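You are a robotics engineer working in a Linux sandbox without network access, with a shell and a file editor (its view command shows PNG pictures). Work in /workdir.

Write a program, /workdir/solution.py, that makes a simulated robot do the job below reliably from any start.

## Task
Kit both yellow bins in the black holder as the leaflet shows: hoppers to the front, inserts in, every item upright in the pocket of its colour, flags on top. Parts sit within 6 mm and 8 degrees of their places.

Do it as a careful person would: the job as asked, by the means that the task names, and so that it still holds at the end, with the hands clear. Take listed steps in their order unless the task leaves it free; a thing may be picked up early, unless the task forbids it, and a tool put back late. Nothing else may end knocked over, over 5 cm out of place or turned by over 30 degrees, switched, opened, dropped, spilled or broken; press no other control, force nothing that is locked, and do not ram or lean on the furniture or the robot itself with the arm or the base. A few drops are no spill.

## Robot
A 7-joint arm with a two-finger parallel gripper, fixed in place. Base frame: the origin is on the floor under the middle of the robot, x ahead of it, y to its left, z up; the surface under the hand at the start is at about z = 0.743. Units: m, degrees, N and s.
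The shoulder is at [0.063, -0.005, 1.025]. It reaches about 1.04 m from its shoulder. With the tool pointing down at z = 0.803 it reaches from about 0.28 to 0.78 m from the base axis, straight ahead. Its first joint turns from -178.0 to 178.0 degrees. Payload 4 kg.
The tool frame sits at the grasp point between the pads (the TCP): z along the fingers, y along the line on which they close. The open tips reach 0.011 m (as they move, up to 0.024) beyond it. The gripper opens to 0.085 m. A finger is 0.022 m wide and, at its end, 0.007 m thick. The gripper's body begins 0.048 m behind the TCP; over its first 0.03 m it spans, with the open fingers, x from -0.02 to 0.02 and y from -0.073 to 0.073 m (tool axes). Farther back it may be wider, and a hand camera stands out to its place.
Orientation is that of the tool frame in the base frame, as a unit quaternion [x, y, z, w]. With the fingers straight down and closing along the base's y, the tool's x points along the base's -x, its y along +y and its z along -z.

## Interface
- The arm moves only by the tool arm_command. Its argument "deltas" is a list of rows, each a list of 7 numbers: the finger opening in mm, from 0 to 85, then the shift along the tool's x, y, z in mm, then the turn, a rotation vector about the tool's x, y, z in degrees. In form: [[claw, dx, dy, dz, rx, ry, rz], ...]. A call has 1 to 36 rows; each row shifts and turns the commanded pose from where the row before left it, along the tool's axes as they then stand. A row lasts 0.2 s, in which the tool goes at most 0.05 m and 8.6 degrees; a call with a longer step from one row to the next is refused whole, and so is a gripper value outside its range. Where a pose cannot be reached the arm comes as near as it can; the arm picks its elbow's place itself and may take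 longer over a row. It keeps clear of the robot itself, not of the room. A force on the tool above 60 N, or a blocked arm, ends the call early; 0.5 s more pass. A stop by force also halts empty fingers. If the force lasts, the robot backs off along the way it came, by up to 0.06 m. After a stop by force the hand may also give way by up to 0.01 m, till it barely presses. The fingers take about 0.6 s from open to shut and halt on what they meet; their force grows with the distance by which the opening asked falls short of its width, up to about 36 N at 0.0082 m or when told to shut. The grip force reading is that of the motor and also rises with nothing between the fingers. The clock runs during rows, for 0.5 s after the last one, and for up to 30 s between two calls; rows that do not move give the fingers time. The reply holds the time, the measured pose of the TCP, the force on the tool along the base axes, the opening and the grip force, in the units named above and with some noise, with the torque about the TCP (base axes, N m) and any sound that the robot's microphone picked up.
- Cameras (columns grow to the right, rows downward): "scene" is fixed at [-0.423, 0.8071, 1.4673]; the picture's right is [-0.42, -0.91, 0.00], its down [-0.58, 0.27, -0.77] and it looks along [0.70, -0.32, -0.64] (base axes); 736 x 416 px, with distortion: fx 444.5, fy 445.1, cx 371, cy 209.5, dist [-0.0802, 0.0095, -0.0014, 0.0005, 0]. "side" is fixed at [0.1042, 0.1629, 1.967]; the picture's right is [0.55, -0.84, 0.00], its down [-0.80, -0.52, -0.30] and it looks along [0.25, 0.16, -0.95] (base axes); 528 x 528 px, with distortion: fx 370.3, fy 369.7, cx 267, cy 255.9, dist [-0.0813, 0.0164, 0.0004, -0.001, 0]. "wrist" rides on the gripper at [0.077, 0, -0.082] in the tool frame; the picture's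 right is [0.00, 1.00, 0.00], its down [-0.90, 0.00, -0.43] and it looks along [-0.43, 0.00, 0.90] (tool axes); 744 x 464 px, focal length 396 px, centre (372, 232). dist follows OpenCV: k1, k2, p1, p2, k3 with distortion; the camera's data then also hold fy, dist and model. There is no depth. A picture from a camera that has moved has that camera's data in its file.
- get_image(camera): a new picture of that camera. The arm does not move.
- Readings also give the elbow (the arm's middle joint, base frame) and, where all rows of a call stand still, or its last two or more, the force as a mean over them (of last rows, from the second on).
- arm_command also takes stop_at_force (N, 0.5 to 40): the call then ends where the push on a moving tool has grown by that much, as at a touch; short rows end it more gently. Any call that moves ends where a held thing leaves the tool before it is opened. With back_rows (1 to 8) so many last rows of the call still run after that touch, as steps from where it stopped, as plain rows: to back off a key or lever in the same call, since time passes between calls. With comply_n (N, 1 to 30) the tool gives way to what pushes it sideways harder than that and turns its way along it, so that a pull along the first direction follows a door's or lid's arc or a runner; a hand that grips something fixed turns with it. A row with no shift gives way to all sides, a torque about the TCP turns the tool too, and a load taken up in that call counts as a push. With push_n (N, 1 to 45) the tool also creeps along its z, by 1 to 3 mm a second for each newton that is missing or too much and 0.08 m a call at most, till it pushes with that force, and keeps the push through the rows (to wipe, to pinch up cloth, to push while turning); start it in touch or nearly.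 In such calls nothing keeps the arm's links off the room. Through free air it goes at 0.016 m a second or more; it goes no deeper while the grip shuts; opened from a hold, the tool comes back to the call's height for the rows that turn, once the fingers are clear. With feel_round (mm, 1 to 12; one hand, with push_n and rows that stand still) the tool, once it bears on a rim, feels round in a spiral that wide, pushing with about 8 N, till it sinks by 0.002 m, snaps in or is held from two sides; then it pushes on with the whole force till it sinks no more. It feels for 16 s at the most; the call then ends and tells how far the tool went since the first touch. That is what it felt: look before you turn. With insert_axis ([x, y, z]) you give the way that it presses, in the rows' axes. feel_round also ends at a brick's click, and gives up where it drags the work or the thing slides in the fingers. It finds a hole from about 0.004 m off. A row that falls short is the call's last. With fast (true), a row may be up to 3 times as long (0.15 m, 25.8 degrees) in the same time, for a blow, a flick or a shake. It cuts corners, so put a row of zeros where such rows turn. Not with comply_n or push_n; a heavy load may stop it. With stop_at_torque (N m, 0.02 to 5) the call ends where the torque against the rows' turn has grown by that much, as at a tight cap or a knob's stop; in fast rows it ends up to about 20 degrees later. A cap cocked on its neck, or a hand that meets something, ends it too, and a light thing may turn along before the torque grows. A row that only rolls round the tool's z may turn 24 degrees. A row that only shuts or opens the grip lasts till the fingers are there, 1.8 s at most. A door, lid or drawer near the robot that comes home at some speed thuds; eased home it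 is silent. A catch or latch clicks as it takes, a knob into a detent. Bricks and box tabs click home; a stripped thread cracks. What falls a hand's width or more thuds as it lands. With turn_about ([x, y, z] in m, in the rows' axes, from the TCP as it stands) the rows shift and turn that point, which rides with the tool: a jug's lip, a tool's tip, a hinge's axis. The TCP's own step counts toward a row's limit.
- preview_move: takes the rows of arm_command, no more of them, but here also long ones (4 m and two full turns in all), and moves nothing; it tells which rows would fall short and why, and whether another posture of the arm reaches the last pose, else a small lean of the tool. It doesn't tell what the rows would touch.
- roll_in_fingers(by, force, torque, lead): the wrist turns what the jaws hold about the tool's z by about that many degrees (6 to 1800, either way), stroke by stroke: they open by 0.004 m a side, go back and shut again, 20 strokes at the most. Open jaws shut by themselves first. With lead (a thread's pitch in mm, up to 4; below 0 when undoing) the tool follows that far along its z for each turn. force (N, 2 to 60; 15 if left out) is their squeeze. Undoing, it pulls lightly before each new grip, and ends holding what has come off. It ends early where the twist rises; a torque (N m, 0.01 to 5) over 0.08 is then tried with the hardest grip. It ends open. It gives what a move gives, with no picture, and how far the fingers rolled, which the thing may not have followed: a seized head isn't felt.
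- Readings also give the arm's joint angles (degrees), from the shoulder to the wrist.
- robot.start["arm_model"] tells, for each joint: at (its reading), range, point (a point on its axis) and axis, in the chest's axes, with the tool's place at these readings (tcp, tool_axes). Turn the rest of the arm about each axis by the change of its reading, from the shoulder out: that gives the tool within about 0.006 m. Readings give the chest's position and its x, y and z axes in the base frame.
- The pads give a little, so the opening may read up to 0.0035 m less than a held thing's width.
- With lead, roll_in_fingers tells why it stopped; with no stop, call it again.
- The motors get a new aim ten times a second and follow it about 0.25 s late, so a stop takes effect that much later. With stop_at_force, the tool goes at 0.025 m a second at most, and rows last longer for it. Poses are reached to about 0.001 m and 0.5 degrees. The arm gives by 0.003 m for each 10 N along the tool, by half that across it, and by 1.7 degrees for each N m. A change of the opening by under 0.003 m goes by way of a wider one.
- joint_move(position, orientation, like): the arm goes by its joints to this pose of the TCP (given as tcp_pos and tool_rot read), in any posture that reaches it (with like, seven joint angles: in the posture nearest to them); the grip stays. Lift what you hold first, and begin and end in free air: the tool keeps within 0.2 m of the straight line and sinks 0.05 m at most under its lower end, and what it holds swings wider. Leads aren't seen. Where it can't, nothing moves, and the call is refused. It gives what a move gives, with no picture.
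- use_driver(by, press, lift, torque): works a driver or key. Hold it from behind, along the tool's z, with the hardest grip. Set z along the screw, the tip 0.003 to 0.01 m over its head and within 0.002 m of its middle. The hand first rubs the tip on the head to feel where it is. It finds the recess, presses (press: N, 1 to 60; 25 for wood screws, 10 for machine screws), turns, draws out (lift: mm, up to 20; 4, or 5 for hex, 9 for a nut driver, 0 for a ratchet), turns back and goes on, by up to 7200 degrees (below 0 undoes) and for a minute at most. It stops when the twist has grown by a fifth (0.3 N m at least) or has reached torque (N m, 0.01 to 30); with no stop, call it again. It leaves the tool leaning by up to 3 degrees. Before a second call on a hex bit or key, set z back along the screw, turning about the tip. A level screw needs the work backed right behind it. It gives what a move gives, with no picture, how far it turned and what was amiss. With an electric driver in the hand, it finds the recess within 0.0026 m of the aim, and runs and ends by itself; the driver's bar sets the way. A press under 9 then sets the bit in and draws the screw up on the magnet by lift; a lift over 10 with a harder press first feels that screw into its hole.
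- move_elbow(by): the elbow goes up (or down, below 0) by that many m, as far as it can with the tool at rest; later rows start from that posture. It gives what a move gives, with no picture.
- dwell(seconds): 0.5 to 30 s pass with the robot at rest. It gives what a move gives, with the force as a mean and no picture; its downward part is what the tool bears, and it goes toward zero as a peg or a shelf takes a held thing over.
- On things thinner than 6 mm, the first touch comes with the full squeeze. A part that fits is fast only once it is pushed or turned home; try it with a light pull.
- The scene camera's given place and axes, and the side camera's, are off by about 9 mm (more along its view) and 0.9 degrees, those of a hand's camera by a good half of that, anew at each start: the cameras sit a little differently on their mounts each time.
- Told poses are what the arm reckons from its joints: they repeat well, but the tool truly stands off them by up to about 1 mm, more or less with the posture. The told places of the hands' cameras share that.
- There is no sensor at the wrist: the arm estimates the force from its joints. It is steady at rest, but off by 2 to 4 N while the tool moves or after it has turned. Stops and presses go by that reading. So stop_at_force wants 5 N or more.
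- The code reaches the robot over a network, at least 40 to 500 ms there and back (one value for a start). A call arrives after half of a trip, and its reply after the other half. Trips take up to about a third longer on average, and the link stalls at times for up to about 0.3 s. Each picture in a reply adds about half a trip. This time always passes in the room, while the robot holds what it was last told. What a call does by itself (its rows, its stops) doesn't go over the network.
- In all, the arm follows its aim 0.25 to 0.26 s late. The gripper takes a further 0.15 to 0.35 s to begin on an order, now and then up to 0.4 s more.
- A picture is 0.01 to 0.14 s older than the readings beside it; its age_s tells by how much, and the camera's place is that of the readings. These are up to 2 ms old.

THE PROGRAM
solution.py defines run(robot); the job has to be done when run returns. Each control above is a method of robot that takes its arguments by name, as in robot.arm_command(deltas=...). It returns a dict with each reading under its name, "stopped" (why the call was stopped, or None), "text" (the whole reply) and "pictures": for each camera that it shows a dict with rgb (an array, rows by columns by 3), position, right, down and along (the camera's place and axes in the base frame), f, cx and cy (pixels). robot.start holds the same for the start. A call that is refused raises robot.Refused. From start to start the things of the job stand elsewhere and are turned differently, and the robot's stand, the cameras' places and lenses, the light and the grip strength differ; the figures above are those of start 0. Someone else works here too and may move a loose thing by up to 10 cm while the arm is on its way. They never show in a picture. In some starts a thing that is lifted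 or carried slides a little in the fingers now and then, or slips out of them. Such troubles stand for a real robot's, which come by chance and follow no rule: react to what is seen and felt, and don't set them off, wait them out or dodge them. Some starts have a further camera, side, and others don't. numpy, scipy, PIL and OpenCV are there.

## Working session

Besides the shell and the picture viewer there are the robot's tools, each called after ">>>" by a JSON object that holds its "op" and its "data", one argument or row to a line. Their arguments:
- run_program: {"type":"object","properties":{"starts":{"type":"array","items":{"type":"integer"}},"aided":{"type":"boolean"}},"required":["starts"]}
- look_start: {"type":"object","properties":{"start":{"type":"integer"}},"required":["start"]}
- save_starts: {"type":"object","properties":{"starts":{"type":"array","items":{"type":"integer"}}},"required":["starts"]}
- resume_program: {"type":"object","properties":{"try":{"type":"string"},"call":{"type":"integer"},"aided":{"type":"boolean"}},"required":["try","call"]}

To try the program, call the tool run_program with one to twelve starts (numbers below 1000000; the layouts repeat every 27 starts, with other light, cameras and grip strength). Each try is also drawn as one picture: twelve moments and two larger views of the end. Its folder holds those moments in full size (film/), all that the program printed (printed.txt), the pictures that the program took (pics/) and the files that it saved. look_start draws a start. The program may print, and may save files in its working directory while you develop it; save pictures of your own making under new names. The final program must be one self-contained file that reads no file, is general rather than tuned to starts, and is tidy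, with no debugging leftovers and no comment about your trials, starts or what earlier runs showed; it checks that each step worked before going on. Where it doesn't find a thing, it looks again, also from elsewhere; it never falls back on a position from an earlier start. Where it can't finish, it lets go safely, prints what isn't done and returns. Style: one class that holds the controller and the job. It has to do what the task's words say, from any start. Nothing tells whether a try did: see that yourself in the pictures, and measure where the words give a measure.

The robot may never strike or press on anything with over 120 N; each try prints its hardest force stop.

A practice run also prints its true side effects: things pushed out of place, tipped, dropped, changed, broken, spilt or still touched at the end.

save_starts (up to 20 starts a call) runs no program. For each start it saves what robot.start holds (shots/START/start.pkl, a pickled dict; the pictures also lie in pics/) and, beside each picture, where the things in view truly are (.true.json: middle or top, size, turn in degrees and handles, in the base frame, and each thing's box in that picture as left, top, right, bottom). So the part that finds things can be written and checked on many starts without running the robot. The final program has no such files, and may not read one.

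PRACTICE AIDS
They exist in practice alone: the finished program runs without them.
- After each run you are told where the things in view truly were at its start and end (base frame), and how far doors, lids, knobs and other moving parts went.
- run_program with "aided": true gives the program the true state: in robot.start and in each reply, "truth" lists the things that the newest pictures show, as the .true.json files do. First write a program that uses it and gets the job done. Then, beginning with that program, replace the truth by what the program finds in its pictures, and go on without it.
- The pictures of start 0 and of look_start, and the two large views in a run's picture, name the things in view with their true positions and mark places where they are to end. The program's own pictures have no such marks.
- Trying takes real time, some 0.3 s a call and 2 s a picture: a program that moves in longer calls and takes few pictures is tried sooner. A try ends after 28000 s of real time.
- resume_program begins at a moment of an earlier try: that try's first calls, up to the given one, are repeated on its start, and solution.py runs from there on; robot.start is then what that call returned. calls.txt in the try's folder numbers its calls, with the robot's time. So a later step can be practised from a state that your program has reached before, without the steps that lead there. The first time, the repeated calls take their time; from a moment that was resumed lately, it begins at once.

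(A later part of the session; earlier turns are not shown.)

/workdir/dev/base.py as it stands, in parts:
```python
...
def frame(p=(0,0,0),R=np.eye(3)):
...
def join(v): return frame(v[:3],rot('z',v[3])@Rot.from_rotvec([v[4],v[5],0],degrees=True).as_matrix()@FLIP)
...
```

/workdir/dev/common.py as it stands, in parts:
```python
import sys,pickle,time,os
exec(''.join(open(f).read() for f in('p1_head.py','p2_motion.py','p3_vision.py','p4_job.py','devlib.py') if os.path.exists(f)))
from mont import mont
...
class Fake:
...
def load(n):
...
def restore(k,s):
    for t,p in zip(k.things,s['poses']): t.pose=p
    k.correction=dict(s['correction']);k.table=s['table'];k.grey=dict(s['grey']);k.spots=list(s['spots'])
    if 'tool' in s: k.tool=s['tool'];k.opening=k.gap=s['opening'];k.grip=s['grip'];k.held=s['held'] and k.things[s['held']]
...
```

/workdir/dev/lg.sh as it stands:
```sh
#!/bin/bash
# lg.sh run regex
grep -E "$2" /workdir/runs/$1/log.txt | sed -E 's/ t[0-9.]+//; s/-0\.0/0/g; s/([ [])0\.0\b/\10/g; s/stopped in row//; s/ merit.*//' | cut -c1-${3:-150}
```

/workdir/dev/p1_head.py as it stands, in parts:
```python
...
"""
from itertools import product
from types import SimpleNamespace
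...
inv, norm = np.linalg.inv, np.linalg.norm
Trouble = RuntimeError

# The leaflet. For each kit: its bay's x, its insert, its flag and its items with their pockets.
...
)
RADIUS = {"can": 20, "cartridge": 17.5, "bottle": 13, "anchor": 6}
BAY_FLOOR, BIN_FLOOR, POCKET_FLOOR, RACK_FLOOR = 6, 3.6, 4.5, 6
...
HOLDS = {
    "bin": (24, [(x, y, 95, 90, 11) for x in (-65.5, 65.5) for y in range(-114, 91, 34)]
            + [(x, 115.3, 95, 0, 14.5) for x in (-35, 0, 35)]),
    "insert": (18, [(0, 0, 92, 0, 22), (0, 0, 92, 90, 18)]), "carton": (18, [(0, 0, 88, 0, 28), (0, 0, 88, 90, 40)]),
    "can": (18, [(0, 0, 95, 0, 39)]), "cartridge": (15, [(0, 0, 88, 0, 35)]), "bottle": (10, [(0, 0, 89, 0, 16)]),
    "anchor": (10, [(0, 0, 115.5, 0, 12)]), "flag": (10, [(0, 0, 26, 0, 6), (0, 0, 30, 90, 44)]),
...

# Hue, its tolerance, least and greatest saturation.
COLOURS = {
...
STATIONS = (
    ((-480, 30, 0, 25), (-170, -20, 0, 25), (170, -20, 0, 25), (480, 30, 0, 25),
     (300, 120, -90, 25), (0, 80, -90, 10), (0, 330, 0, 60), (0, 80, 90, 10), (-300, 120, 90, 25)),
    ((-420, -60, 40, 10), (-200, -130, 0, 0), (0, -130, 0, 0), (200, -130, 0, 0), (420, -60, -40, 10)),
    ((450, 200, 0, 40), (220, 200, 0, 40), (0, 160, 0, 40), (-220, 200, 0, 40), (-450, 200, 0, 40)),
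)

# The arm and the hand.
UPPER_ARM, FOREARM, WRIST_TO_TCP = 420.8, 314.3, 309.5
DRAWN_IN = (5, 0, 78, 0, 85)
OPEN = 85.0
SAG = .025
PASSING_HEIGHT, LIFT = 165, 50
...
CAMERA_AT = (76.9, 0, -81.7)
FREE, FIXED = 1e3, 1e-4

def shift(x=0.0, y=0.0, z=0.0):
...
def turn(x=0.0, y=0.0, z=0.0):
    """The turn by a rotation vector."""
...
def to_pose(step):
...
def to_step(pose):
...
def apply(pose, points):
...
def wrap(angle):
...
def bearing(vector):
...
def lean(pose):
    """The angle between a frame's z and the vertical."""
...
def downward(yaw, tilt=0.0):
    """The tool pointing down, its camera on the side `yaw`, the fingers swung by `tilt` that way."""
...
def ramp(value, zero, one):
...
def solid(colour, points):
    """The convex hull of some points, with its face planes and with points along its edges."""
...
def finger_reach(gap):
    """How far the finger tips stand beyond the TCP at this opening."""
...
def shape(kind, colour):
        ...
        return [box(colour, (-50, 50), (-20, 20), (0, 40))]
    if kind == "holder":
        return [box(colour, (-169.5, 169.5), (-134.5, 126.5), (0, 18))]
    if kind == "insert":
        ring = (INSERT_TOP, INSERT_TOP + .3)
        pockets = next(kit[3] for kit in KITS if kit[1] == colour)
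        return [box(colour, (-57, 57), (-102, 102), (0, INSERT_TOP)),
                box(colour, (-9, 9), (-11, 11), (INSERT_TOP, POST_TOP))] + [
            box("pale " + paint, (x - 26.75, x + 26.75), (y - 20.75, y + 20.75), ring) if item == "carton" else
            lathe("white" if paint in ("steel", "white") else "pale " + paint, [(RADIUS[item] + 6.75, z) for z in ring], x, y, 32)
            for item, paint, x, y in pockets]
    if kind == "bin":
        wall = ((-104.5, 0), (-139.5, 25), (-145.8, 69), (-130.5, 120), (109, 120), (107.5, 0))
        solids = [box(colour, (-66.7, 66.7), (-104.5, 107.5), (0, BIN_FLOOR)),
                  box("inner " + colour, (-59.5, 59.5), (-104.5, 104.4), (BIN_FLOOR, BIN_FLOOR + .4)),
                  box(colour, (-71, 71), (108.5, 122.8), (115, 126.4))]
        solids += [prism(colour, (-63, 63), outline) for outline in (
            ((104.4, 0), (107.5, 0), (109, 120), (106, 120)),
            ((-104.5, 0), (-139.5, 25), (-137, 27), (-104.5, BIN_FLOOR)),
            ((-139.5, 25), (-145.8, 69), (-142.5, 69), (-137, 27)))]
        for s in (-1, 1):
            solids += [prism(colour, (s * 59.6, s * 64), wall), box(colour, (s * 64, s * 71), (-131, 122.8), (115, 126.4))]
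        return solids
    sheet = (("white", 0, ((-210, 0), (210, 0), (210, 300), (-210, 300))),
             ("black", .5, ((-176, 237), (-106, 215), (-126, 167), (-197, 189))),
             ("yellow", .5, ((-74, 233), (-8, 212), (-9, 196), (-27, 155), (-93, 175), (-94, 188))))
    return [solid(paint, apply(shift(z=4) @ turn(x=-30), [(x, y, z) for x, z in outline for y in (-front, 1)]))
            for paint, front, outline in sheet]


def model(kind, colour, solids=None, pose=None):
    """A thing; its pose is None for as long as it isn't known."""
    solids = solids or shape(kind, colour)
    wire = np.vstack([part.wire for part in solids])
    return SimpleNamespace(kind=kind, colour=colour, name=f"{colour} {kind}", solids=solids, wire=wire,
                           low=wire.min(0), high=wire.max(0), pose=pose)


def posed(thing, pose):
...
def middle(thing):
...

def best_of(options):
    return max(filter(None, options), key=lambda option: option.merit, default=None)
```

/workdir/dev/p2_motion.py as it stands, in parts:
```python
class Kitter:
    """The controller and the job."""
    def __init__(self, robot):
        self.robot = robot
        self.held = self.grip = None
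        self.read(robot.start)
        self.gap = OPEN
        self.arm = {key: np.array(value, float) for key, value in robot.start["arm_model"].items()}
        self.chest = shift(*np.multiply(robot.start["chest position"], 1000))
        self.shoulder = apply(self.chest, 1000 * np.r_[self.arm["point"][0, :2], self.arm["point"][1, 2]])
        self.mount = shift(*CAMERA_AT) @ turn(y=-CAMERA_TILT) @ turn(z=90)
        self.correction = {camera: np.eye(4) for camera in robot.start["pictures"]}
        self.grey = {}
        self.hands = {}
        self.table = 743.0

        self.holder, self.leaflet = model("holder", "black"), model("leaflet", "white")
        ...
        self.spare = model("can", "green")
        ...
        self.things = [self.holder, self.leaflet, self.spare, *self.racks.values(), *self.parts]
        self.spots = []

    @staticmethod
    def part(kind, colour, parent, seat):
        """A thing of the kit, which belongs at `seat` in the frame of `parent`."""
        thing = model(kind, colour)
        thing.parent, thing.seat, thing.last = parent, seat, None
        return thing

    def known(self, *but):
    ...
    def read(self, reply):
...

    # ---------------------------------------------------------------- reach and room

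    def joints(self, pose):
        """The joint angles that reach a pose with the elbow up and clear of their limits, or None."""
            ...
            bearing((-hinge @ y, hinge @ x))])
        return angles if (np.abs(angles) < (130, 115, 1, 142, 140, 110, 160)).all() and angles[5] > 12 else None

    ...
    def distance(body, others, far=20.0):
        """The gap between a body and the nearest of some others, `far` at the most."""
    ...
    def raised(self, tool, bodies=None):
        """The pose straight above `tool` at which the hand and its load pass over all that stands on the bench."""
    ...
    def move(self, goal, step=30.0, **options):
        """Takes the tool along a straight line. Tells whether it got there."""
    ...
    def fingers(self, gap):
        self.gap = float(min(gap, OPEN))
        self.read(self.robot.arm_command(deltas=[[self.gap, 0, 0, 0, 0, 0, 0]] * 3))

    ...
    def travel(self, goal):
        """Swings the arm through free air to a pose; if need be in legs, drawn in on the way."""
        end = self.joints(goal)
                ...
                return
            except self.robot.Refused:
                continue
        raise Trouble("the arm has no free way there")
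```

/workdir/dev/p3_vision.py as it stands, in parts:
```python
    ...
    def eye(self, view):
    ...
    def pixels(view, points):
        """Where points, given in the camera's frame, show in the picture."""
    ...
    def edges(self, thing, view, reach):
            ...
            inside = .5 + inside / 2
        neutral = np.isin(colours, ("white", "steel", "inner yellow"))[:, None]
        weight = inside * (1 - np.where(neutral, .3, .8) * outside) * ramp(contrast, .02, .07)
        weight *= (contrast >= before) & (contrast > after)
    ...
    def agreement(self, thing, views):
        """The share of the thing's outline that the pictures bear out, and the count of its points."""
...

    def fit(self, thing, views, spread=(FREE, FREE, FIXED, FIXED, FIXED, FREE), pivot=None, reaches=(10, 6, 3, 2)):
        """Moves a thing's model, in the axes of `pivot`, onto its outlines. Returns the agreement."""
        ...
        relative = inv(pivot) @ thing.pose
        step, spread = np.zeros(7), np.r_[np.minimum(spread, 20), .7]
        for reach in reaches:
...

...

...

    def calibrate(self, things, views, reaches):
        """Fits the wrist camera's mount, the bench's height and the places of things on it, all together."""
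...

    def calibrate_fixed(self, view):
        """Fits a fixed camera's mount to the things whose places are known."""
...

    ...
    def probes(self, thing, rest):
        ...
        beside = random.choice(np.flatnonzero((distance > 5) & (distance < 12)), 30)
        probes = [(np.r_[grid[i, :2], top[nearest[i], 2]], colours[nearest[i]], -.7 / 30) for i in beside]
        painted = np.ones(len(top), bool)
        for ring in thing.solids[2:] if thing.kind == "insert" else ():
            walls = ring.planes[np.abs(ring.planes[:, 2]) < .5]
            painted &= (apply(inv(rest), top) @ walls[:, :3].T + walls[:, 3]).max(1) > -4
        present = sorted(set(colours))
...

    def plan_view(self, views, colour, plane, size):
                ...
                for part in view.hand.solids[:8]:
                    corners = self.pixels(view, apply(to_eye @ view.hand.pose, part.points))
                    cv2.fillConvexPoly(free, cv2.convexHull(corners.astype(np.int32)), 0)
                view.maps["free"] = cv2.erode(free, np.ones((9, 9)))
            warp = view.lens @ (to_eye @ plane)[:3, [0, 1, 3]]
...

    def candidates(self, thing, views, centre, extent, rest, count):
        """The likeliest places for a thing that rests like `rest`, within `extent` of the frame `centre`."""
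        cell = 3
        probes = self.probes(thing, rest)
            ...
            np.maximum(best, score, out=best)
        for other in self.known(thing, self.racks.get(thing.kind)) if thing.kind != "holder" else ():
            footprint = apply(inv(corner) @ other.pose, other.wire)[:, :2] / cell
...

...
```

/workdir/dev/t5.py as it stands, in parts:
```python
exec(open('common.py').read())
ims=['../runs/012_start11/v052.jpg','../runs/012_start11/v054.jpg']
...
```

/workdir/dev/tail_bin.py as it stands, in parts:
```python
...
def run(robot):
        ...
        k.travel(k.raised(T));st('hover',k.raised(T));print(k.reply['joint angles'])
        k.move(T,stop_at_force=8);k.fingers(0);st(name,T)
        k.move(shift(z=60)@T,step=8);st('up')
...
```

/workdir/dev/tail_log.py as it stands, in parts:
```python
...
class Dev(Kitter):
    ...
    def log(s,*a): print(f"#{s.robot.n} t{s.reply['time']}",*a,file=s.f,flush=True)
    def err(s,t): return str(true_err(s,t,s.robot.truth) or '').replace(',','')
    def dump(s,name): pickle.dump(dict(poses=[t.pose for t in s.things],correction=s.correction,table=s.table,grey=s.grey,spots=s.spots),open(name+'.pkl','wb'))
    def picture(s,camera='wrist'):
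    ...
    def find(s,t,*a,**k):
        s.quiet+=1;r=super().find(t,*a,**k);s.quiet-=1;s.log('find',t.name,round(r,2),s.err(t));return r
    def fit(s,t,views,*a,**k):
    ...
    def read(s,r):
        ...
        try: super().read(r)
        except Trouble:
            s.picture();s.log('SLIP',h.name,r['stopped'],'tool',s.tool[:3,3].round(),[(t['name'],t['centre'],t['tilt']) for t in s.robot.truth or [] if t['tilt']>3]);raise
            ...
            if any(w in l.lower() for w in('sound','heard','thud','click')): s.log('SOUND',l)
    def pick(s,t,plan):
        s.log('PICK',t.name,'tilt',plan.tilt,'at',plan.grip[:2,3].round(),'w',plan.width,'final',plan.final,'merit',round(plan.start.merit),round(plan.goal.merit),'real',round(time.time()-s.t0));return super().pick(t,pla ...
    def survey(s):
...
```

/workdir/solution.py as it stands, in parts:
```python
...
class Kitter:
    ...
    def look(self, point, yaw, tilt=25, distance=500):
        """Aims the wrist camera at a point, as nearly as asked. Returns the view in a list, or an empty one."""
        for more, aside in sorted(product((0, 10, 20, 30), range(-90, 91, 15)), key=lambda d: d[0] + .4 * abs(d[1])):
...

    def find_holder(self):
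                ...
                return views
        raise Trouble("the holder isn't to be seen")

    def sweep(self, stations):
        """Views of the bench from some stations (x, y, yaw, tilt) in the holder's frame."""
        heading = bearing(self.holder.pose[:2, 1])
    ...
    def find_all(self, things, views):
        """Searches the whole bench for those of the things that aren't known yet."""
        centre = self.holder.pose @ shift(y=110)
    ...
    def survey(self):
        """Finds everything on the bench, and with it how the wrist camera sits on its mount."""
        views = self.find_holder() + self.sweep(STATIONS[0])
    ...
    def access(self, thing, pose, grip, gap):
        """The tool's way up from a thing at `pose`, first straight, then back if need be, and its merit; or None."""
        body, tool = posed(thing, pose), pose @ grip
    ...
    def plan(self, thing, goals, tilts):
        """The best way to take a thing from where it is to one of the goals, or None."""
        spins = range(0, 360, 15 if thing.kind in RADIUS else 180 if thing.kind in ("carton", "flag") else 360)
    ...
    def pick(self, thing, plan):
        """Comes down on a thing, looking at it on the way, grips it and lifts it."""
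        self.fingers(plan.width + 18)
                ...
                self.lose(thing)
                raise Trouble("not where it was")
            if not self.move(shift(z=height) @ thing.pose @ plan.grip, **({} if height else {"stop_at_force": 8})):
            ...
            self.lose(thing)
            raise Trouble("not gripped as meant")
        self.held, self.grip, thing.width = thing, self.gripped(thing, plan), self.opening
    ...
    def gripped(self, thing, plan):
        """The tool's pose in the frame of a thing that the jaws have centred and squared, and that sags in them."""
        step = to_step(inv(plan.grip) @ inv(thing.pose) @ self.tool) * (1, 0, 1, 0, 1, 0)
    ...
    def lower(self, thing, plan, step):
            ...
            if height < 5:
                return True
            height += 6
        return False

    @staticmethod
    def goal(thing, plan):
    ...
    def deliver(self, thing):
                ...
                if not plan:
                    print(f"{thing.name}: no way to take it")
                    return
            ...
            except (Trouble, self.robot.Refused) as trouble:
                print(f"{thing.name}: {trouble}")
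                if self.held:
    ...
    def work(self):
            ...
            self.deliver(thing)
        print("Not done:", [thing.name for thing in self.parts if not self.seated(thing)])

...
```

```bash
cd /workdir/dev; cp -r /workdir/dev /tmp/dev_backup_1 2>/dev/null; python3 - <<'E'
def sub(f,*pairs):
    p=open(f).read()
    for a,b in pairs:
        assert p.count(a)>=1,(f,a)
        p=p.replace(a,b)
    open(f,'w').write(p)
open('sub.py','w').write('''def sub(f,*pairs):
    p=open(f).read()
    for a,b in pairs:
        assert p.count(a)>=1,(f,a)
        p=p.replace(a,b)
    open(f,'w').write(p)
def between(f,a,b,new):
    p=open(f).read();i=p.index(a);j=p.index(b,i) if b else len(p)
    open(f,'w').write(p[:i]+new+p[j:])
''')
from sub import between
sub('p1_head.py',('Trouble = RuntimeError\n',''),('from itertools import product','from itertools import islice, product'),
('FREE, FIXED = 1e3, 1e-4','''MAST_HEAD = np.linspace((-42, 226, 1522), (-4, 144, 1522), 4)

# How far a fit may shift and turn a thing.
FIXED = 1e-4
RESTING, NUDGED, LOOSE = (20, 20, FIXED, FIXED, FIXED, 20), (1, 1, FIXED, FIXED, FIXED, .5), (20,) * 6
SURE = .72'''),
('RADIUS = {','SLOTS = {"anchor": 30, "flag": 40}\nRADIUS = {'),
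('def best_of(','''def rests(thing, angles, heights=(0,)):
    """The poses of a thing that is tipped by these angles, each way, with its lowest point at these heights."""
    axes = ((1, 0), (0, 1), (-1, 0), (0, -1))[:1 if thing.kind in RADIUS else 4 if thing.high[0] > 55 else 2]
    turns = [turn(angle * x, angle * y) for angle in angles for x, y in (axes if angle else axes[:1])]
    centre = (0, 0, thing.high[2] / 2)
    return [shift(*-apply(tipped, centre)[:2], height - apply(tipped, thing.wire)[:, 2].min()) @ tipped
            for height in heights for tipped in turns]


def best_of('''),
('low=wire.min(0), high=wire.max(0), pose=pose)','low=wire.min(0), high=wire.max(0), pose=None, last=None, done=False)'),
('def model(kind, colour, solids=None, pose=None):\n    """A thing; its pose is None for as long as it isn\'t known."""','def model(kind, colour, solids=None):\n    """A thing. Its pose is None while it isn\'t known; `last` is then where it was before."""'),
)
sub('p2_motion.py',('Trouble','RuntimeError'),
('        self.spots = []\n','        self.bench = None\n        self.blocked = []\n'),
('thing.parent, thing.seat, thing.last = parent, seat, None','thing.parent, thing.seat = parent, seat'),
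('''        return angles if (np.abs(angles) < (130, 115, 1, 142, 140, 110, 160)).all() and angles[5] > 12 else None''',
'''        forearm = self.shoulder + UPPER_ARM * upper + np.outer(np.arange(0, FOREARM, 30), fore)
        clear = angles[0] < 100 and angles[5] > 12 and norm(forearm[:, None] - MAST_HEAD, axis=2).min() > 124
        return angles if clear and (np.abs(angles) < (130, 115, 1, 142, 140, 110, 160)).all() else None'''),
('''drawn in on the way."""''','''drawn in. Tells whether it got there."""'''),
('''                return
            except self.robot.Refused:
                continue
        raise RuntimeError("the arm has no free way there")
''','''                return True
            except self.robot.Refused:
                continue
        return False
'''))
p=open('p2_motion.py').read().rstrip('\n')+'\n';open('p2_motion.py','w').write(p)
between('p3_vision.py','    def calibrate_fixed','    # ------','')
sub('p3_vision.py',('spread=(FREE, FREE, FIXED, FIXED, FIXED, FREE), pivot','spread=RESTING, pivot'),('np.r_[np.minimum(spread, 20), .7]','np.r_[spread, .7]'),
('''        neutral = np.isin(colours, ("white", "steel", "inner yellow"))[:, None]
        weight = inside * (1 - np.where(neutral, .3, .8) * outside) * ramp(contrast, .02, .07)''',
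'''        distinct = np.array([{"white": .3, "steel": .3, "inner yellow": .3, "black": .62}.get(c, .8) for c in colours])
        weight = inside * (1 - distinct[:, None] * outside) * ramp(contrast, .02, .07)'''),
('''        probes = [(np.r_[grid[i, :2], top[nearest[i], 2]], colours[nearest[i]], -.7 / 30) for i in beside]
''','''        probes = [(np.r_[grid[i, :2], top[nearest[i], 2]], colours[nearest[i]], -.7 / 30) for i in beside]
        if thing.kind == "cartridge":
            collar = np.flatnonzero((colours != "black") & (apply(inv(rest), top)[:, 2] > 90))
            probes += [(top[i], "black", -.4 / 12) for i in random.choice(collar, 12)]
'''))
between('p3_vision.py','    def candidates','        cell = 3','''    def candidates(self, thing, views, centre, extent, rest, taken):
        """Yields likely places for a thing that rests like `rest`, near the frame `centre` and not on those `taken`."""
''')
between('p3_vision.py','        for other in self.known(thing, self.racks',None,'''        for other in taken:
            footprint = apply(inv(corner) @ other.pose, other.wire)[:, :2] / cell
            cv2.fillConvexPoly(best, cv2.convexHull(footprint.astype(np.int32)), -1)
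        least = max(.1, .5 * best.max())
        while best.max() > least:
            u, v = cv2.minMaxLoc(best)[3]
            yield corner @ shift(u * cell, v * cell) @ turn(z=best_yaw[v, u])
            cv2.circle(best, (u, v), 7, -1, -1)

    def find(self, thing, views, centre, extent, postures=(np.eye(4),), least=.45, spread=RESTING):
        """Searches the views for a thing and takes a pose that agrees better than `least`. Returns the agreement."""
        best, best_pose = least, thing.pose
        twins = {"bin": [shift(y=-23) @ turn(z=180)], "carton": [turn(z=90)]}.get(thing.kind, [])
        reaches = (16, 12, 8, 5, 3, 2) if thing.high[0] > 55 or spread is LOOSE else (9, 6, 4, 3, 2)
        taken = [other for other in self.known(thing, self.racks.get(thing.kind))
                 if spread is RESTING or other.name == thing.name]
        for rest in postures:
            turns = [np.eye(4)] + (twins if lean(rest) < 45 else [turn(z=180)])
            for pose in islice(self.candidates(thing, views, centre, extent, rest, taken), 6 // len(turns)):
                for twin in turns:
                    thing.pose = pose @ twin @ rest
                    score = self.fit(thing, views, spread, reaches=reaches)
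                    if score > best:
                        best, best_pose = score, thing.pose
                if best > SURE:
                    thing.pose = best_pose
                    return best
        thing.pose = best_pose
        return best

''')
E
cat > p4_job.py <<'E'
    # ---------------------------------------------------------------- looking around

    def look(self, point, yaw, tilt=25, distance=500):
        """Aims the wrist camera at a point, as nearly as asked. Returns the view in a list, or an empty one."""
        for more, aside in sorted(product((0, 10, 20, 30, -15), range(-90, 91, 15)),
                                  key=lambda change: abs(change[0]) + .4 * abs(change[1])):
            turned = downward(yaw + aside, tilt + more)
            tool = self.raised(shift(*point - apply(turned @ self.mount, (0, 0, distance))) @ turned)
            if self.distance(self.hand(tool, self.gap), self.known()) > 15 and self.travel(tool):
                return [self.picture()]
        return []

    def find_holder(self):
        for azimuth in sorted((45, 0, -45, 80), key=lambda angle: abs(angle - .7 * bearing(self.tool[:2, 3]))):
            centre = turn(z=azimuth) @ shift(520, 0, self.table)
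            views = self.look(centre[:3, 3], azimuth)
            self.find(self.holder, views, centre, (300, 330), least=.4)
            if self.holder.pose is not None:
                if self.holder.pose[:2, 1] @ self.holder.pose[:2, 3] < 0:
                    self.holder.pose = self.holder.pose @ shift(y=-8) @ turn(z=180)
                self.holder.done = True
                return views
        raise RuntimeError("the holder isn't to be seen")

    def sweep(self, stations):
        """Views of the bench from some stations (x, y, yaw, tilt) in the holder's frame."""
        self.fingers(OPEN)
        heading = bearing(self.holder.pose[:2, 1])
        return [view for x, y, yaw, tilt in stations
                for view in self.look(apply(self.holder.pose, (x, y, 0)), heading + yaw, tilt)]

    def find_standing(self, things, views):
        """Searches the whole bench for those of the things that aren't known yet."""
        centre = self.holder.pose @ shift(y=110)
        for thing in things:
            rack = self.racks.get(thing.kind)
            if thing.pose is not None or rack and rack.pose is None:
                continue
            if rack:
                self.find(thing, views, rack.pose, (60, 15), [shift(z=RACK_FLOOR)], least=.3)
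            elif thing.kind == "bin":
                self.find(thing, views, centre @ shift(450 * np.sign(thing.seat[0, 3])), (330, 350))
            else:
                self.find(thing, views, centre @ shift(y=200 * (thing is self.leaflet)), BENCH)

    def survey(self):
        """Finds everything on the bench, and with it how the wrist camera sits on its mount."""
        views = self.find_holder() + self.sweep(STATIONS[0])
        self.calibrate([self.holder], views, (24, 16, 10, 5))
        self.find_standing(self.inserts, views)
        self.calibrate(self.known(), views, (5, 3, 2))
        order = self.bins + self.things
        self.find_standing(order, views)
        for stations in STATIONS[1:]:
            if len(self.known()) < len(self.things):
                more = self.sweep(stations)
                self.find_standing(order, more)
                views += more
                self.find_standing(order, views)
        self.calibrate(self.known(self.leaflet), views, (3, 2, 2))
        self.bench = ConvexHull(np.vstack([feet(thing) for thing in self.known()])).equations

    def lose(self, thing):
        thing.last, thing.pose, thing.done = thing.pose, None, False

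    def recheck(self, views):
        """Forgets the places of loose things that should show in these views but don't."""
        fixed = [self.holder, self.leaflet] + [part.parent for part in self.parts if part.done]
        for thing in self.known(*fixed):
            share, count = self.agreement(thing, views)
            if count > 70 and share < .25:
                self.lose(thing)

    def locate(self, thing, views, centre, extent):
        """Searches views for a lost thing: where it was, standing elsewhere, lying, or propped on something."""
        if thing.last is not None:
            thing.pose = thing.last
            if self.fit(thing, views, reaches=(4, 2)) > .55:
                return
            thing.pose = None
        if thing.kind in self.racks:
            self.find_standing([thing], views)
        score = .45 if thing.pose is None else self.agreement(thing, views)[0] + .1
        if score < SURE:
            score = self.find(thing, views, centre, extent, rests(thing, (0, 90)), score)
        if score < SURE:
            propped = rests(thing, (20,)) if thing.high[0] > 55 else rests(thing, (0, 90, 60, 30), (10, 38))
            self.find(thing, views, centre, extent, propped, score + .1, LOOSE)

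    def search(self, thing):
        """Looks for a lost thing, and for what else has moved: around its last place, then all over the bench."""
        rounds = [(stations, shift(y=110), BENCH) for stations in STATIONS]
        if thing.last is not None:
            x, y, _ = apply(inv(self.holder.pose), middle(posed(thing, thing.last)))
            rounds.insert(0, ([(x, y, yaw, tilt) for yaw, tilt in ALL_ROUND], shift(x, y), (260, 260)))
        for stations, centre, extent in rounds:
            views = self.sweep(stations)
            self.recheck(views)
            for lost in self.things:
                if lost.pose is None and (lost is thing or lost.last is not None):
                    self.locate(lost, views, self.holder.pose @ centre, extent)
            if thing.pose is not None:
                return True
        return False

    # ---------------------------------------------------------------- planning

    @staticmethod
    def holds(thing, tilt, length):
        """The ways to hold a thing with this tilt and length of pad: the tool's pose in its frame, and the width."""
        rise = length * np.cos(np.radians(tilt)) + 9 * np.sin(np.radians(abs(tilt)))
        return [(shift(x, y, tips + rise) @ downward(yaw + side, tilt) @ shift(z=length - finger_reach(width)), width)
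                for x, y, tips, yaw, width in HOLDS[thing.kind][1] for side in (0, 180)]

    def access(self, thing, pose, grip, gap):
        """The tool's way up from a thing at `pose`, first straight, then back if need be, and its merit; or None."""
        body, tool = posed(thing, pose), pose @ grip
        low = self.joints(tool) if tool[2, 2] < -.3 and abs(tool[2, 1]) < .6 else None
        if low is None or any(norm(to_step(inv(tried) @ tool)) < 16 for tried in self.blocked):
            return None
        hand, others = self.hand(tool, gap), self.known(thing)
        if apply(tool, hand.wire)[:, 2].min() < self.table + 1.5 or self.distance(hand, [body], 2) < 2:
            return None
        room = self.distance(hand, others, 10)
        rise = np.array([0, 0, 1]) - tool[2, 1] * tool[:3, 1]
        clear = shift(*LIFT * rise) @ tool
        inward = turn(z=bearing(self.shoulder - apply(tool, (0, 0, -WRIST_TO_TCP))))[:3, 0]
        for back in (0, 20, 40, 60, 80) if room >= 1 and self.joints(clear) is not None else ():
            above = shift(*back * inward) @ self.raised(tool, [body])
            high = self.joints(above)
            if high is None or np.abs(low - high).max() > 60:
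                continue
            for at in np.linspace(clear, above, 6 if back else 3):
                bodies = [posed(hand, at)] + [posed(thing, at @ inv(grip))] * (back > 0)
                room = min(self.distance(one, others, room) for one in bodies)
            merit = room - .02 * np.abs(low[[4, 6]]).sum() - .1 * norm(grip[:2, 3]) - .05 * back - 40 * abs(tool[2, 1])
            place = SimpleNamespace(pose=pose, rise=rise, above=above, merit=merit, final=False)
            return place if room >= 1 else None
        return None

    def plan(self, thing, goals):
        """The best way to take a thing from where it is to one of the goals, or None."""
        spins = range(0, 360, 15 if thing.kind in RADIUS else 180 if thing.kind in ("carton", "flag") else 360)
        starts = [thing.pose @ turn(z=spin) for spin in spins]
        full = HOLDS[thing.kind][0]
        plans = []
        for length, tilt in product([full] if lean(thing.pose) < 45 else range(min(full, 12), -8, -3), TILTS):
            if plans and (abs(tilt) > abs(plans[0].tilt) + 20 or length < plans[0].length):
                break
            for grip, width in self.holds(thing, tilt, length):
                start = best_of(self.access(thing, pose, grip, width + 18) for pose in starts)
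                goal = start and best_of(self.access(thing, pose, grip, width + 7) for pose in goals)
                if goal:
                    merit = start.merit + goal.merit - .3 * abs(tilt) + .05 * tilt - .3 * width * (thing.kind == "flag")
                    plans.append(SimpleNamespace(tilt=tilt, length=length, grip=grip, width=width,
                                                 start=start, goal=goal, merit=merit))
        return best_of(plans)

    def stages(self, thing):
        """Poses within easy reach where a thing can be set down upright and out of the way, to be taken anew."""
        rack = self.racks.get(thing.kind)
        if rack:
            slots = product((-SLOTS[thing.kind], SLOTS[thing.kind]), range(0, 360, 30 if thing.kind in RADIUS else 180))
            poses = [rack.pose @ shift(x, 0, RACK_FLOOR) @ turn(z=yaw) for x, yaw in slots if rack.pose is not None]
        else:
            spots = [self.holder.pose @ shift(x, y) for x in range(-540, 541, 60) for y in range(-120, 301, 60)]
            spots = [spot for spot in spots if 380 < norm(spot[:2, 3] - self.shoulder[:2]) < 660]
            spots.sort(key=lambda spot: norm(spot[:3, 3] - middle(thing)))
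            poses = [spot @ turn(z=yaw) for spot in spots for yaw in range(0, 360, 30)]
            poses = [pose for pose in poses
                     if (feet(posed(thing, pose)) @ self.bench[:, :2].T + self.bench[:, 2]).max() < -15]
        others = self.known(thing, rack)
        poses = list(islice((pose for pose in poses if self.distance(posed(thing, pose), others, 25) >= 25), 120))
        if thing.kind == "bin":
            backwards = self.holder.pose @ thing.seat @ shift(y=-14) @ turn(z=180)
            poses += [backwards] * (self.distance(posed(thing, backwards), self.known(thing, self.holder)) > 6)
        return poses

    def route(self, thing):
        """A plan that brings a thing to its seat, or else to a spot where it can be taken anew; or None."""
        plan = self.plan(thing, [thing.parent.pose @ thing.seat])
        if plan:
            plan.goal.final = True
        elif lean(thing.pose) > 10 or norm(thing.pose[:2, 3] - self.shoulder[:2]) > 660 or not thing.staged:
            plan = self.plan(thing, self.stages(thing))
        return plan

    def hindrance(self, thing, plan):
        """An item that stands in the thing's seat or, if there is no plan, that keeps the hand from it; or None."""
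        waiting = [item for item in self.items if item.pose is not None and not item.done and item is not thing]
        for item in waiting:
            if self.distance(posed(thing, thing.parent.pose @ thing.seat), [item]) < 4:
                return item
        for item in () if plan else [item for item in waiting if self.distance(thing, [item], 150) < 150]:
            pose, item.pose = item.pose, None
            freed, item.pose = self.route(thing), pose
            if freed and self.plan(item, self.stages(item)):
                return item
        return None

    # ---------------------------------------------------------------- handling

    @staticmethod
    def seated(thing):
        off = inv(thing.parent.pose @ thing.seat) @ thing.pose
        twist = {"bin": 1, "insert": 1, "carton": 2, "flag": 2}.get(thing.kind, 0) * bearing(off[:2, 0])
        return norm(off[:3, 3]) < 4.5 and lean(off) < 6 and abs(wrap(twist)) < 10

    def pick(self, thing, plan):
        """Comes down on a thing, looking at it on the way, grips it and lifts it."""
        start = plan.start
        self.fingers(plan.width + 18)
        if not self.travel(start.above):
            self.blocked.append(start.pose @ plan.grip)
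            raise RuntimeError("the arm has no free way there")
        thing.pose = start.pose
        for height, options in ((LIFT, {}), (0, {"stop_at_force": 8})):
            self.confirm(thing, start.pose)
            if not self.move(shift(*height * start.rise) @ thing.pose @ plan.grip, **options):
                self.blocked.append(start.pose @ plan.grip)
                self.lose(thing)
                raise RuntimeError("the hand was stopped on the way down")
        self.confirm(thing, start.pose)
        self.fingers(max(0, plan.width - (10 if thing.high[0] > 55 or lean(thing.pose) > 45 else 7)))
        if abs(self.opening - plan.width) > 3.5:
            self.fingers(plan.width + 18)
            self.lose(thing)
            raise RuntimeError("not gripped as meant")
        self.held, self.grip, thing.width = thing, self.gripped(thing, plan), self.opening
        self.move(shift(*LIFT * start.rise) @ self.tool, 12)
        self.move(start.above)

    def confirm(self, thing, expected):
        """Measures where a thing stands in a new picture, and makes sure that this is about where it was."""
        before = thing.pose
        if self.fit(thing, [self.picture()]) < .35 or norm((thing.pose - expected)[:3, 3]) > 7:
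            thing.pose = before
            self.lose(thing)
            raise RuntimeError("not where it was")

    def gripped(self, thing, plan):
        """The tool's pose in the frame of a thing that the jaws have centred and squared, and that sags in them."""
        step = to_step(inv(plan.grip) @ inv(thing.pose) @ self.tool) * (1, 0, 1, 0, 1, 0)
        across, pads = plan.grip[:3, 1], plan.grip[:3, 3]
        sag = SAG * (pads @ across) * np.cross((0, 0, 1), across)
        return shift(*pads) @ turn(*sag) @ shift(*-pads) @ plan.grip @ to_pose(step)

    def aim(self, thing, place):
        """Sees where the seat is and how the held thing has slid or swung. Returns the tool's pose in its frame."""
        view = self.picture()
        pads, gripped = view.hand.pose @ shift(z=5), view.hand.pose @ inv(self.grip)
        spread = (2, .3, 1, 1, 2, 1) if thing.kind == "bin" else (2, .3, 3, .5, 3, .5)
        best, best_pose = .25, gripped
        for slide, swing in product((0, 9, 18), (0, 5, -5, 11, -11, 18, -18)):
            thing.pose = shift(z=-slide) @ pads @ turn(y=swing) @ inv(pads) @ gripped
            score = self.fit(thing, [view], spread, pads, (12, 8, 5, 3, 2)) - .1 * bool(slide or swing)
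            if score > best:
                best, best_pose = score, thing.pose
            if best > SURE:
                break
        thing.pose = best_pose
        if place.final:
            self.fit(thing.parent, [view], NUDGED, reaches=(6, 4, 2))
            place.pose = thing.parent.pose @ thing.seat
        return inv(thing.pose) @ view.hand.pose

    def lower(self, thing, place, aside):
        """Aims the held thing at its place, or a little beside it, and lowers it. Tells whether it is down."""
        self.grip = self.aim(thing, place)
        self.move(shift(z=LIFT) @ place.pose @ shift(*aside) @ self.grip, stop_at_force=10)
        if self.reply["stopped"] or norm((inv(self.aim(thing, place)) - inv(self.grip))[:3, 3]) > 6.5 + norm(aside):
            return False
        tool = place.pose @ shift(*aside) @ self.grip
        self.move(shift(z=LIFT - 12) @ tool, stop_at_force=10)
        self.move(shift(z=-2) @ tool, 5, stop_at_force=14)
        return self.tool[2, 3] - tool[2, 3] < 5

    def put(self, thing, place):
        """Carries the held thing over a place, sets it down, lets it go and looks at it. Tells if it is down."""
        if not self.travel(place.above):
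            return False
        for aside in ((0, 0), (0, 0), (2.5, 0), (-2.5, 0), (0, 2.5), (0, -2.5)):
            if self.lower(thing, place, aside):
                break
            self.move(shift(z=LIFT) @ self.tool, 15)
            self.move(place.above)
        else:
            return False
        self.let_go()
        self.move(place.above)
        thing.pose = place.pose
        thing.done, thing.staged = place.final, not place.final
        if self.fit(thing, [self.picture()], NUDGED, reaches=(4, 2)) < .3:
            self.lose(thing)
        return True

    def let_go(self):
        thing, self.held = self.held, None
        thing.pose = self.tool @ inv(self.grip)
        self.fingers(thing.width + 7)
        self.move(shift(z=LIFT) @ self.tool, 15)

    def withdraw(self):
        """Eases down whatever is still held until it bears, lets it go, and takes the hand up clear."""
        try:
            if self.held:
                thing = self.held
                height = apply(self.tool @ inv(self.grip), thing.wire)[:, 2].min() - self.table
                self.move(shift(z=-height) @ self.tool, 10, stop_at_force=8)
                self.let_go()
                self.lose(thing)
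            self.move(self.raised(self.tool))
        except (RuntimeError, self.robot.Refused) as trouble:
            print(f"Withdrawing: {trouble}")

    def transfer(self, thing, plan):
        """Moves a thing as planned. Where that fails, it goes back to where it came from."""
        self.pick(thing, plan)
        if not self.put(thing, plan.goal):
            self.blocked.append(plan.goal.pose @ plan.grip)
            self.put(thing, plan.start)
            raise RuntimeError("it couldn't be set down there")

    def deliver(self, thing):
        """Brings a thing to its seat; it is sought, freed, stood up and taken anew as need be."""
        self.blocked = []
        for _ in range(9):
            try:
                if thing.done:
                    return
                if thing.pose is None and not self.search(thing):
                    print(f"{thing.name}: not to be seen")
                    return
                thing.done = self.seated(thing)
                if thing.done:
                    return
                plan = self.route(thing)
                item = self.hindrance(thing, plan)
                plan = self.plan(item, self.stages(item)) if item else plan
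                if not plan:
                    print(f"{thing.name}: no way to take it")
                    return
                self.transfer(item or thing, plan)
            except (RuntimeError, self.robot.Refused) as trouble:
                print(f"{thing.name}: {trouble}")
                self.withdraw()

    def work(self):
        """Does the leaflet's steps in order. Only in the last round does it go on past a step that isn't complete."""
        try:
            self.survey()
            for last_round in (False, False, True):
                for step in (self.bins, self.inserts, self.items, self.flags):
                    for thing in step:
                        if thing.parent.done:
                            self.deliver(thing)
                    if not last_round and not all(thing.done for thing in step):
                        break
                self.recheck(self.sweep([(0, 0, yaw, tilt) for yaw, tilt in ALL_ROUND]))
                if all(thing.done for thing in self.parts):
                    print("Both kits are complete.")
                    return
        except (RuntimeError, self.robot.Refused) as trouble:
            print(f"Stopping: {trouble}")
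            self.withdraw()
        print("Not done:", ", ".join(thing.name for thing in self.parts if not thing.done))


def run(robot):
    Kitter(robot).work()
E
python3 - <<'E'
from sub import *
sub('p1_head.py',('def rests(','''def feet(thing):
    """The points of the bench that a standing thing covers."""
    return apply(thing.pose, thing.wire[thing.wire[:, 2] < 5])[:, :2]


def rests('''),('last=None, done=False)','last=None, done=False, staged=False)'),
('\n# The arm and the hand.','ALL_ROUND = ((-75, 5), (0, 40), (0, 10), (75, 5))\nBENCH = (750, 350)\n\n# The arm and the hand.'),
('# Hue, its','TILTS = (0, 10, -10, 20, -20, 30, -30, 45, -45, 60, -60)\n\n# Hue, its'))
sub('p2_motion.py',('''        self.gap = float(min(gap, OPEN))
        self.read(self.robot.arm_command(deltas=[[self.gap, 0, 0, 0, 0, 0, 0]] * 3))''','''        if gap != self.gap:
            self.gap = float(gap)
            self.read(self.robot.arm_command(deltas=[[self.gap, 0, 0, 0, 0, 0, 0]] * 3))'''))
sub('tail_log.py',('spots=s.spots','done=[t.done for t in s.things],bench=s.bench,lasts=[t.last for t in s.things]'),('except Trouble','except RuntimeError'),("'final',plan.final","'len',plan.length,'lean',round(lean(t.pose)),'final',plan.goal.final"),
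("s.log('find',t.name,round(r,2),s.err(t))","s.log('find',t.name,None if t.pose is None else round(r,2),s.err(t))"),
("    def pick(s","    def lose(s,t): s.log('LOSE',sys._getframe(1).f_code.co_name,t.name,s.err(t));super().lose(t)\n    def pick(s"))
sub('common.py',(";k.spots=list(s['spots'])","\n    k.bench=s.get('bench')\n    for t,d,l in zip(k.things,s.get('done',[]),s.get('lasts',[])): t.done=d;t.last=l"))
E
cat > t10.py <<'E'
# offline planning over surveyed runs
from common import *
def dry(k):
    out=[];k.holder.done=True
    if k.bench is None: k.bench = ConvexHull(np.vstack([feet(t) for t in k.known()])).equations
    for t in k.parts:
        if t.pose is None: out.append(t.name+':MISSING')
        for _ in range(4):
            if t.pose is None: break
            p=k.route(t);it=k.hindrance(t,p)
            if it: p=k.plan(it,k.stages(it))
            if not p: out.append(t.name+':NONE'+(' '+it.name if it else ''));break
            m=it or t;m.pose=p.goal.pose;m.staged=True
            out.append(('' if p.goal.final else f'[{m.name}->{apply(inv(k.holder.pose),m.pose[:3,3]).round()[:2]}]')+str(p.tilt)+('(%d,%d)'%tuple(p.grip[:2,3]) if m.kind=='bin' else 'w%d'%p.width if m.kind=='flag' else ''))
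            if p.goal.final: break
        t.pose=t.parent.pose@t.seat;t.done=True
    return out
if __name__=='__main__':
  for run in sys.argv[1:]:
    k=Kitter(Fake(0));restore(k,pickle.load(open(f'../runs/{run}/survey.pkl','rb')));t0=time.time()
    print(run,*dry(k),round(time.time()-t0),'s')
E
python3 t10.py 013_start{0,1,2,3,11}
```

```text
013_start0 0(-65,22) -10(65,55) 0 0 0 0 0 0 0 [black carton->[300.  60.]]30 0 0 0 0 0 0 0 0w6 10w6 12 s
013_start1 0(65,-12) 20(-65,-11) 0 0 0 0 0 0 0 0 0 0 0 20 0 0 0w6 0w6 12 sTraceback (most recent call last):
  File "/workdir/dev/t10.py", line 21, in <module>
    print(run,*dry(k),round(time.time()-t0),'s')
               ~~~^^^
  File "/workdir/dev/t10.py", line 10, in dry
    p=k.route(t);it=k.hindrance(t,p)
  File "<string>", line 920, in route
  File "<string>", line 911, in stages
TypeError: can't multiply sequence by non-int of type 'numpy.bool'
```

```bash
cd /workdir/dev; python3 - <<'E'
from sub import *
sub('p4_job.py',('''            poses += [backwards] * (self.distance(posed(thing, backwards), self.known(thing, self.holder)) > 6)''','''            if self.distance(posed(thing, backwards), self.known(thing, self.holder)) > 6:
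                poses.append(backwards)'''))
E
python3 t10.py 013_start{2,3,11}; ./lg.sh 013_start0 "PICK black"; cat > t7.py <<'E'
from common import *
k=Kitter(Fake(0));restore(k,pickle.load(open(f'../runs/013_start0/survey.pkl','rb')))
t=k.items[5];print(t.pose[:3,3].round(),bearing(t.pose[:2,0]))
for x in k.parts[:9]: x.pose=x.parent.pose@x.seat
for g,w in k.holds(t,0,18):
    for p in (t.pose,t.parent.pose@t.seat):
        j=k.joints(p@g);a=k.access(t,p,g,w+7);print(w,None if j is None else j.round(),k.joints(shift(z=165)@p@g) is not None,a and round(a.merit),round(k.distance(k.hand(p@g,w+(18 if p is t.pose else 7)),k.known(t)),1))
E
python3 t7.py
```

```text
013_start2 0(65,-12) yellow bin:NONE 0 0 0 0 red cartridge:NONE 0 0 0 0 0 0 0 0 0 0w6 0w6 22 s
013_start3 yellow bin:NONE black carton 10(-65,-45) 0 0 0 0 0 0 0 0 0 0 0 0 0 0 20w6 30w6 11 s
013_start11 0(65,-12) [red cartridge->[-480.  -60.]]0 -60(65,-113) 0 10 0 0 0 20 0 20 0 0 white cartridge:MISSING 0 10 0 0w6 0w6 10 s
#208 PICK black carton tilt 30 at [0. 2.] w 40 final False
#227 PICK black carton tilt 0 at [-0. -0.] w 28 final True
[381. 752. 741.] 149.10147251259397
28 None False None 20.0
28 [ 52.  29.   0. 105.  -0.  46. -97.] True 8 13.3
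28 None False None 20.0
28 [ 52.  29.   0. 105.  -0.  46.  83.] True 8 13.3
40 None False None 20.0
40 [ 52.  29.   0. 105.  -0.  46.  -7.] True None -1.4
40 None False None 20.0
40 None False None -1.4
```

```bash
cd /workdir/dev; cat > t7.py <<'E'
from common import *
def why(k,t,p,g,gap):
    tool=p@g
    if k.joints(tool) is None: return 'J'
    h=k.hand(tool,gap)
    if k.distance(h,[posed(t,p)],2)<2: return 'self'
    for o in k.known(t):
        if k.distance(h,[o])<1: return o.name
    return 'ok' if k.access(t,p,g,gap) else 'up'
k=Kitter(Fake(0));restore(k,pickle.load(open(f'../runs/013_start2/survey.pkl','rb')));k.bench = ConvexHull(np.vstack([feet(t) for t in k.known()])).equations
print([(x.name,apply(inv(k.holder.pose),x.pose[:3,3]).round()[:2].tolist()) for x in (k.bins[1],k.items[2])],apply(inv(k.holder.pose),k.shoulder).round())
t=k.bins[1];print(len(k.stages(t)))
for tilt in TILTS:
    r=[(g[:2,3].round().tolist(),why(k,t,t.pose,g,w+18),why(k,t,t.parent.pose@t.seat,g,w+7)) for g,w in k.holds(t,tilt,24)]
    print(tilt,[x for x in r if x[1]!='J'])
for x in k.parts[:6]: x.pose=x.parent.pose@x.seat
t=k.items[2]
for tilt in (0,10,-10):
    g,w=k.holds(t,tilt,15)[0];print([why(k,t,t.pose@turn(z=a),g,w+18) for a in range(0,360,30)],why(k,t,t.parent.pose@t.seat,g,w+7))
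restore(k,pickle.load(open(f'../runs/013_start3/survey.pkl','rb')));k.bench = ConvexHull(np.vstack([feet(t) for t in k.known()])).equations
t=k.items[5];print(len(k.stages(t)),apply(inv(k.holder.pose),k.shoulder).round())
E
python3 t7.py
```

```text
[('yellow bin', [540.0, 27.0]), ('red cartridge', [-14.0, 146.0])] [-157. -441.  285.]
1
0 []
10 []
-10 []
20 []
-20 []
30 [([-35.0, 115.0], 'up', 'self')]
-30 [([-35.0, 115.0], 'up', 'self')]
45 [([-35.0, 115.0], 'self', 'self'), ([0.0, 115.0], 'ok', 'self'), ([35.0, 115.0], 'up', 'self')]
-45 [([-35.0, 115.0], 'self', 'self'), ([0.0, 115.0], 'ok', 'self'), ([35.0, 115.0], 'up', 'self')]
60 [([-35.0, 115.0], 'self', 'self'), ([0.0, 115.0], 'self', 'self'), ([35.0, 115.0], 'self', 'self')]
-60 [([-35.0, 115.0], 'self', 'self'), ([0.0, 115.0], 'self', 'self'), ([35.0, 115.0], 'self', 'self')]
['yellow bin', 'yellow bin', 'yellow bin', 'yellow bin', 'yellow bin', 'yellow bin', 'yellow bin', 'yellow bin', 'J', 'J', 'yellow bin', 'yellow bin'] ok
['yellow bin', 'yellow bin', 'yellow bin', 'yellow bin', 'yellow bin', 'yellow bin', 'yellow bin', 'yellow bin', 'J', 'J', 'yellow bin', 'yellow bin'] ok
['yellow bin', 'yellow bin', 'yellow bin', 'up', 'yellow bin', 'yellow bin', 'yellow bin', 'yellow bin', 'J', 'yellow bin', 'yellow bin', 'yellow bin'] ok
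0 [  -8. -491.  284.]
```

```bash
cd /workdir/dev; python3 - <<'E'
from sub import *
between('p1_head.py','def feet(','def rests(','''def paint(image, points, value):
    """Fills the hull of some points in an image."""
    return cv2.fillConvexPoly(image, cv2.convexHull(points[:, :2].round().astype(np.int32)), value)


def peaks(image, least, apart):
    """Yields the cells (u, v) of an image's highest peaks, wiping each out."""
    while image.max() > least:
        peak = cv2.minMaxLoc(image)[3]
        yield peak
        cv2.circle(image, peak, apart, -1, -1)


''')
sub('p1_head.py',('"pale " + paint','"pale " + tint'),('if paint in','if tint in'),('for item, paint, x','for item, tint, x'),('solid(paint,','solid(tint,'),('for paint, front','for tint, front'))
between('p3_vision.py','        for other in taken:','    def find(','''        for other in taken:
            paint(best, apply(inv(corner) @ other.pose, other.wire) / cell, -1)
        for u, v in peaks(best, max(.1, .5 * best.max()), 7):
            yield corner @ shift(u * cell, v * cell) @ turn(z=best_yaw[v, u])

''')
sub('p3_vision.py',('''                    corners = self.pixels(view, apply(to_eye @ view.hand.pose, part.points))
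                    cv2.fillConvexPoly(free, cv2.convexHull(corners.astype(np.int32)), 0)
''','''                    paint(free, self.pixels(view, apply(to_eye @ view.hand.pose, part.points)), 0)
'''))
sub('p4_job.py',('ConvexHull(np.vstack([feet(thing) for thing in self.known()])).equations','np.vstack([apply(thing.pose, thing.wire[thing.wire[:, 2] < 5]) for thing in self.known()])'),
('self.distance(hand, [body], 2) < 2','self.distance(hand, [body], 1) < 1'))
between('p4_job.py','    def stages(','    # ------','''    def stages(self, thing):
        """Poses within easy reach where a thing can be set down upright and out of the way, to be taken anew."""
        rack = self.racks.get(thing.kind)
        if rack:
            slots = product((-SLOTS[thing.kind], SLOTS[thing.kind]), range(0, 360, 30 if thing.kind in RADIUS else 180))
            poses = [rack.pose @ shift(x, 0, RACK_FLOOR) @ turn(z=yaw) for x, yaw in slots if rack.pose is not None]
            return [pose for pose in poses if self.distance(posed(thing, pose), self.known(thing, rack)) > 6]
        if thing.kind == "bin":
            backwards = self.holder.pose @ thing.seat @ shift(y=-14) @ turn(z=180)
            if self.distance(posed(thing, backwards), self.known(thing, self.holder)) > 6:
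                return [backwards] + self.free_spots(thing)
        return self.free_spots(thing)

    def free_spots(self, thing):
        """Upright poses on the bench, in each turn those with most room that aren't far from the thing."""
        cell, corner = 5, self.holder.pose @ shift(-750, -250)
        free = paint(np.zeros((150, 300), np.uint8), apply(inv(corner), self.bench) / cell, 1)
        for other in self.known(thing) + [posed(one, self.holder.pose @ one.seat) for one in self.bins]:
            paint(free, apply(inv(corner) @ other.pose, other.wire) / cell, 0)
        room = cell * cv2.distanceTransform(free, cv2.DIST_L2, 5)
        spots = apply(corner, np.dstack([*np.indices(free.shape)[::-1] * cell, 0 * free]))[..., :2]
        room_needed = np.where(np.abs(norm(spots - self.shoulder[:2], axis=2) - 525) < 165, 15, np.inf)
        poses = []
        for yaw in range(0, 360, 30):
            left = cv2.erode(room, paint(np.zeros((71, 71), np.uint8), apply(turn(z=yaw), thing.wire) / cell + 35, 1))
            merit = (left >= room_needed) * (200 + np.minimum(left, 60) - norm(spots - middle(thing)[:2], axis=2) / 10)
            poses += [corner @ shift(u * cell, v * cell) @ turn(z=yaw) for u, v in islice(peaks(merit, 0, 14), 6)]
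        return poses

    def route(self, thing):
        """A plan that brings a thing to its seat, or else to a spot where it can be taken anew; or None."""
        plan = self.plan(thing, [thing.parent.pose @ thing.seat], 45)
        if plan:
            plan.goal.final = True
        return plan or (None if thing.staged else self.plan(thing, self.stages(thing)))

    def hindrance(self, thing, plan):
        """An item that the seated thing would hit or shut in, or that keeps the hand from the thing; or None."""
        waiting = [item for item in self.items if item.pose is not None and not item.done and item is not thing]
        start, thing.pose = thing.pose, thing.parent.pose @ thing.seat
        close = [item for item in waiting if self.distance(thing, [item], 40) < 40]
        close = [item for item in close if self.distance(thing, [item]) < 5 or not self.plan(item, self.stages(item))]
        thing.pose = start
        for item in () if plan or close else [item for item in waiting if self.distance(thing, [item], 150) < 150]:
            start, item.pose = item.pose, None
            if not close and self.route(thing):
                close.append(item)
            item.pose = start
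        return close[0] if close else None

''')
sub('p4_job.py',('def plan(self, thing, goals):','def plan(self, thing, goals, steepest=60):'),
('''        for length, tilt in product([full] if lean(thing.pose) < 45 else range(min(full, 12), -8, -3), TILTS):''',
'''        lengths = [full] if lean(thing.pose) < 45 else range(min(full, 12), -8, -3)
        for length, tilt in product(lengths, [tilt for tilt in TILTS if abs(tilt) <= steepest]):'''),
('thing.last, thing.pose, thing.done = thing.pose, None, False','thing.last, thing.pose = thing.pose, None\n        thing.done = thing.staged = False'),
(' - .05 * back - 40 * abs(tool[2, 1])\n',' - .05 * back\n            merit -= 40 * abs(tool[2, 1]) + .01 * norm((pose - thing.pose)[:2, 3])\n'))
sub('t10.py',('ConvexHull(np.vstack([feet(t) for t in k.known()])).equations','np.vstack([apply(thing.pose, thing.wire[thing.wire[:, 2] < 5]) for thing in k.known()])'))
E
python3 t10.py 013_start{0,1,2,3,11}
```

```text
013_start0 0(-65,22) -10(65,55) 0 0 0 0 0 0 0 [black carton->[-310.   65.]]30 0 0 0 0 0 0 0 0w6 10w6 28 s
013_start1 0(65,-12) 20(-65,-11) 0 0 0 0 0 0 0 0 0 0 0 20 0 0 0w6 0w6 19 s
013_start2 0(65,-12) [red cartridge->[-15. 170.]]0 45(0,115) 0 0 0 0 0 0 0 0 0 0 0 0 0 0 0w6 0w6 37 s
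013_start3 [black carton->[-305.  -35.]]0 20(65,-11) 10(-65,-45) 0 0 0 0 0 0 0 0 0 0 0 0 0 0 20w6 30w6 29 s
013_start11 0(65,-12) [red cartridge->[340. -35.]]0 yellow bin:NONE 0 10 0 0 0 20 0 20 0 0 white cartridge:MISSING 0 10 0 0w6 0w6 26 s
```

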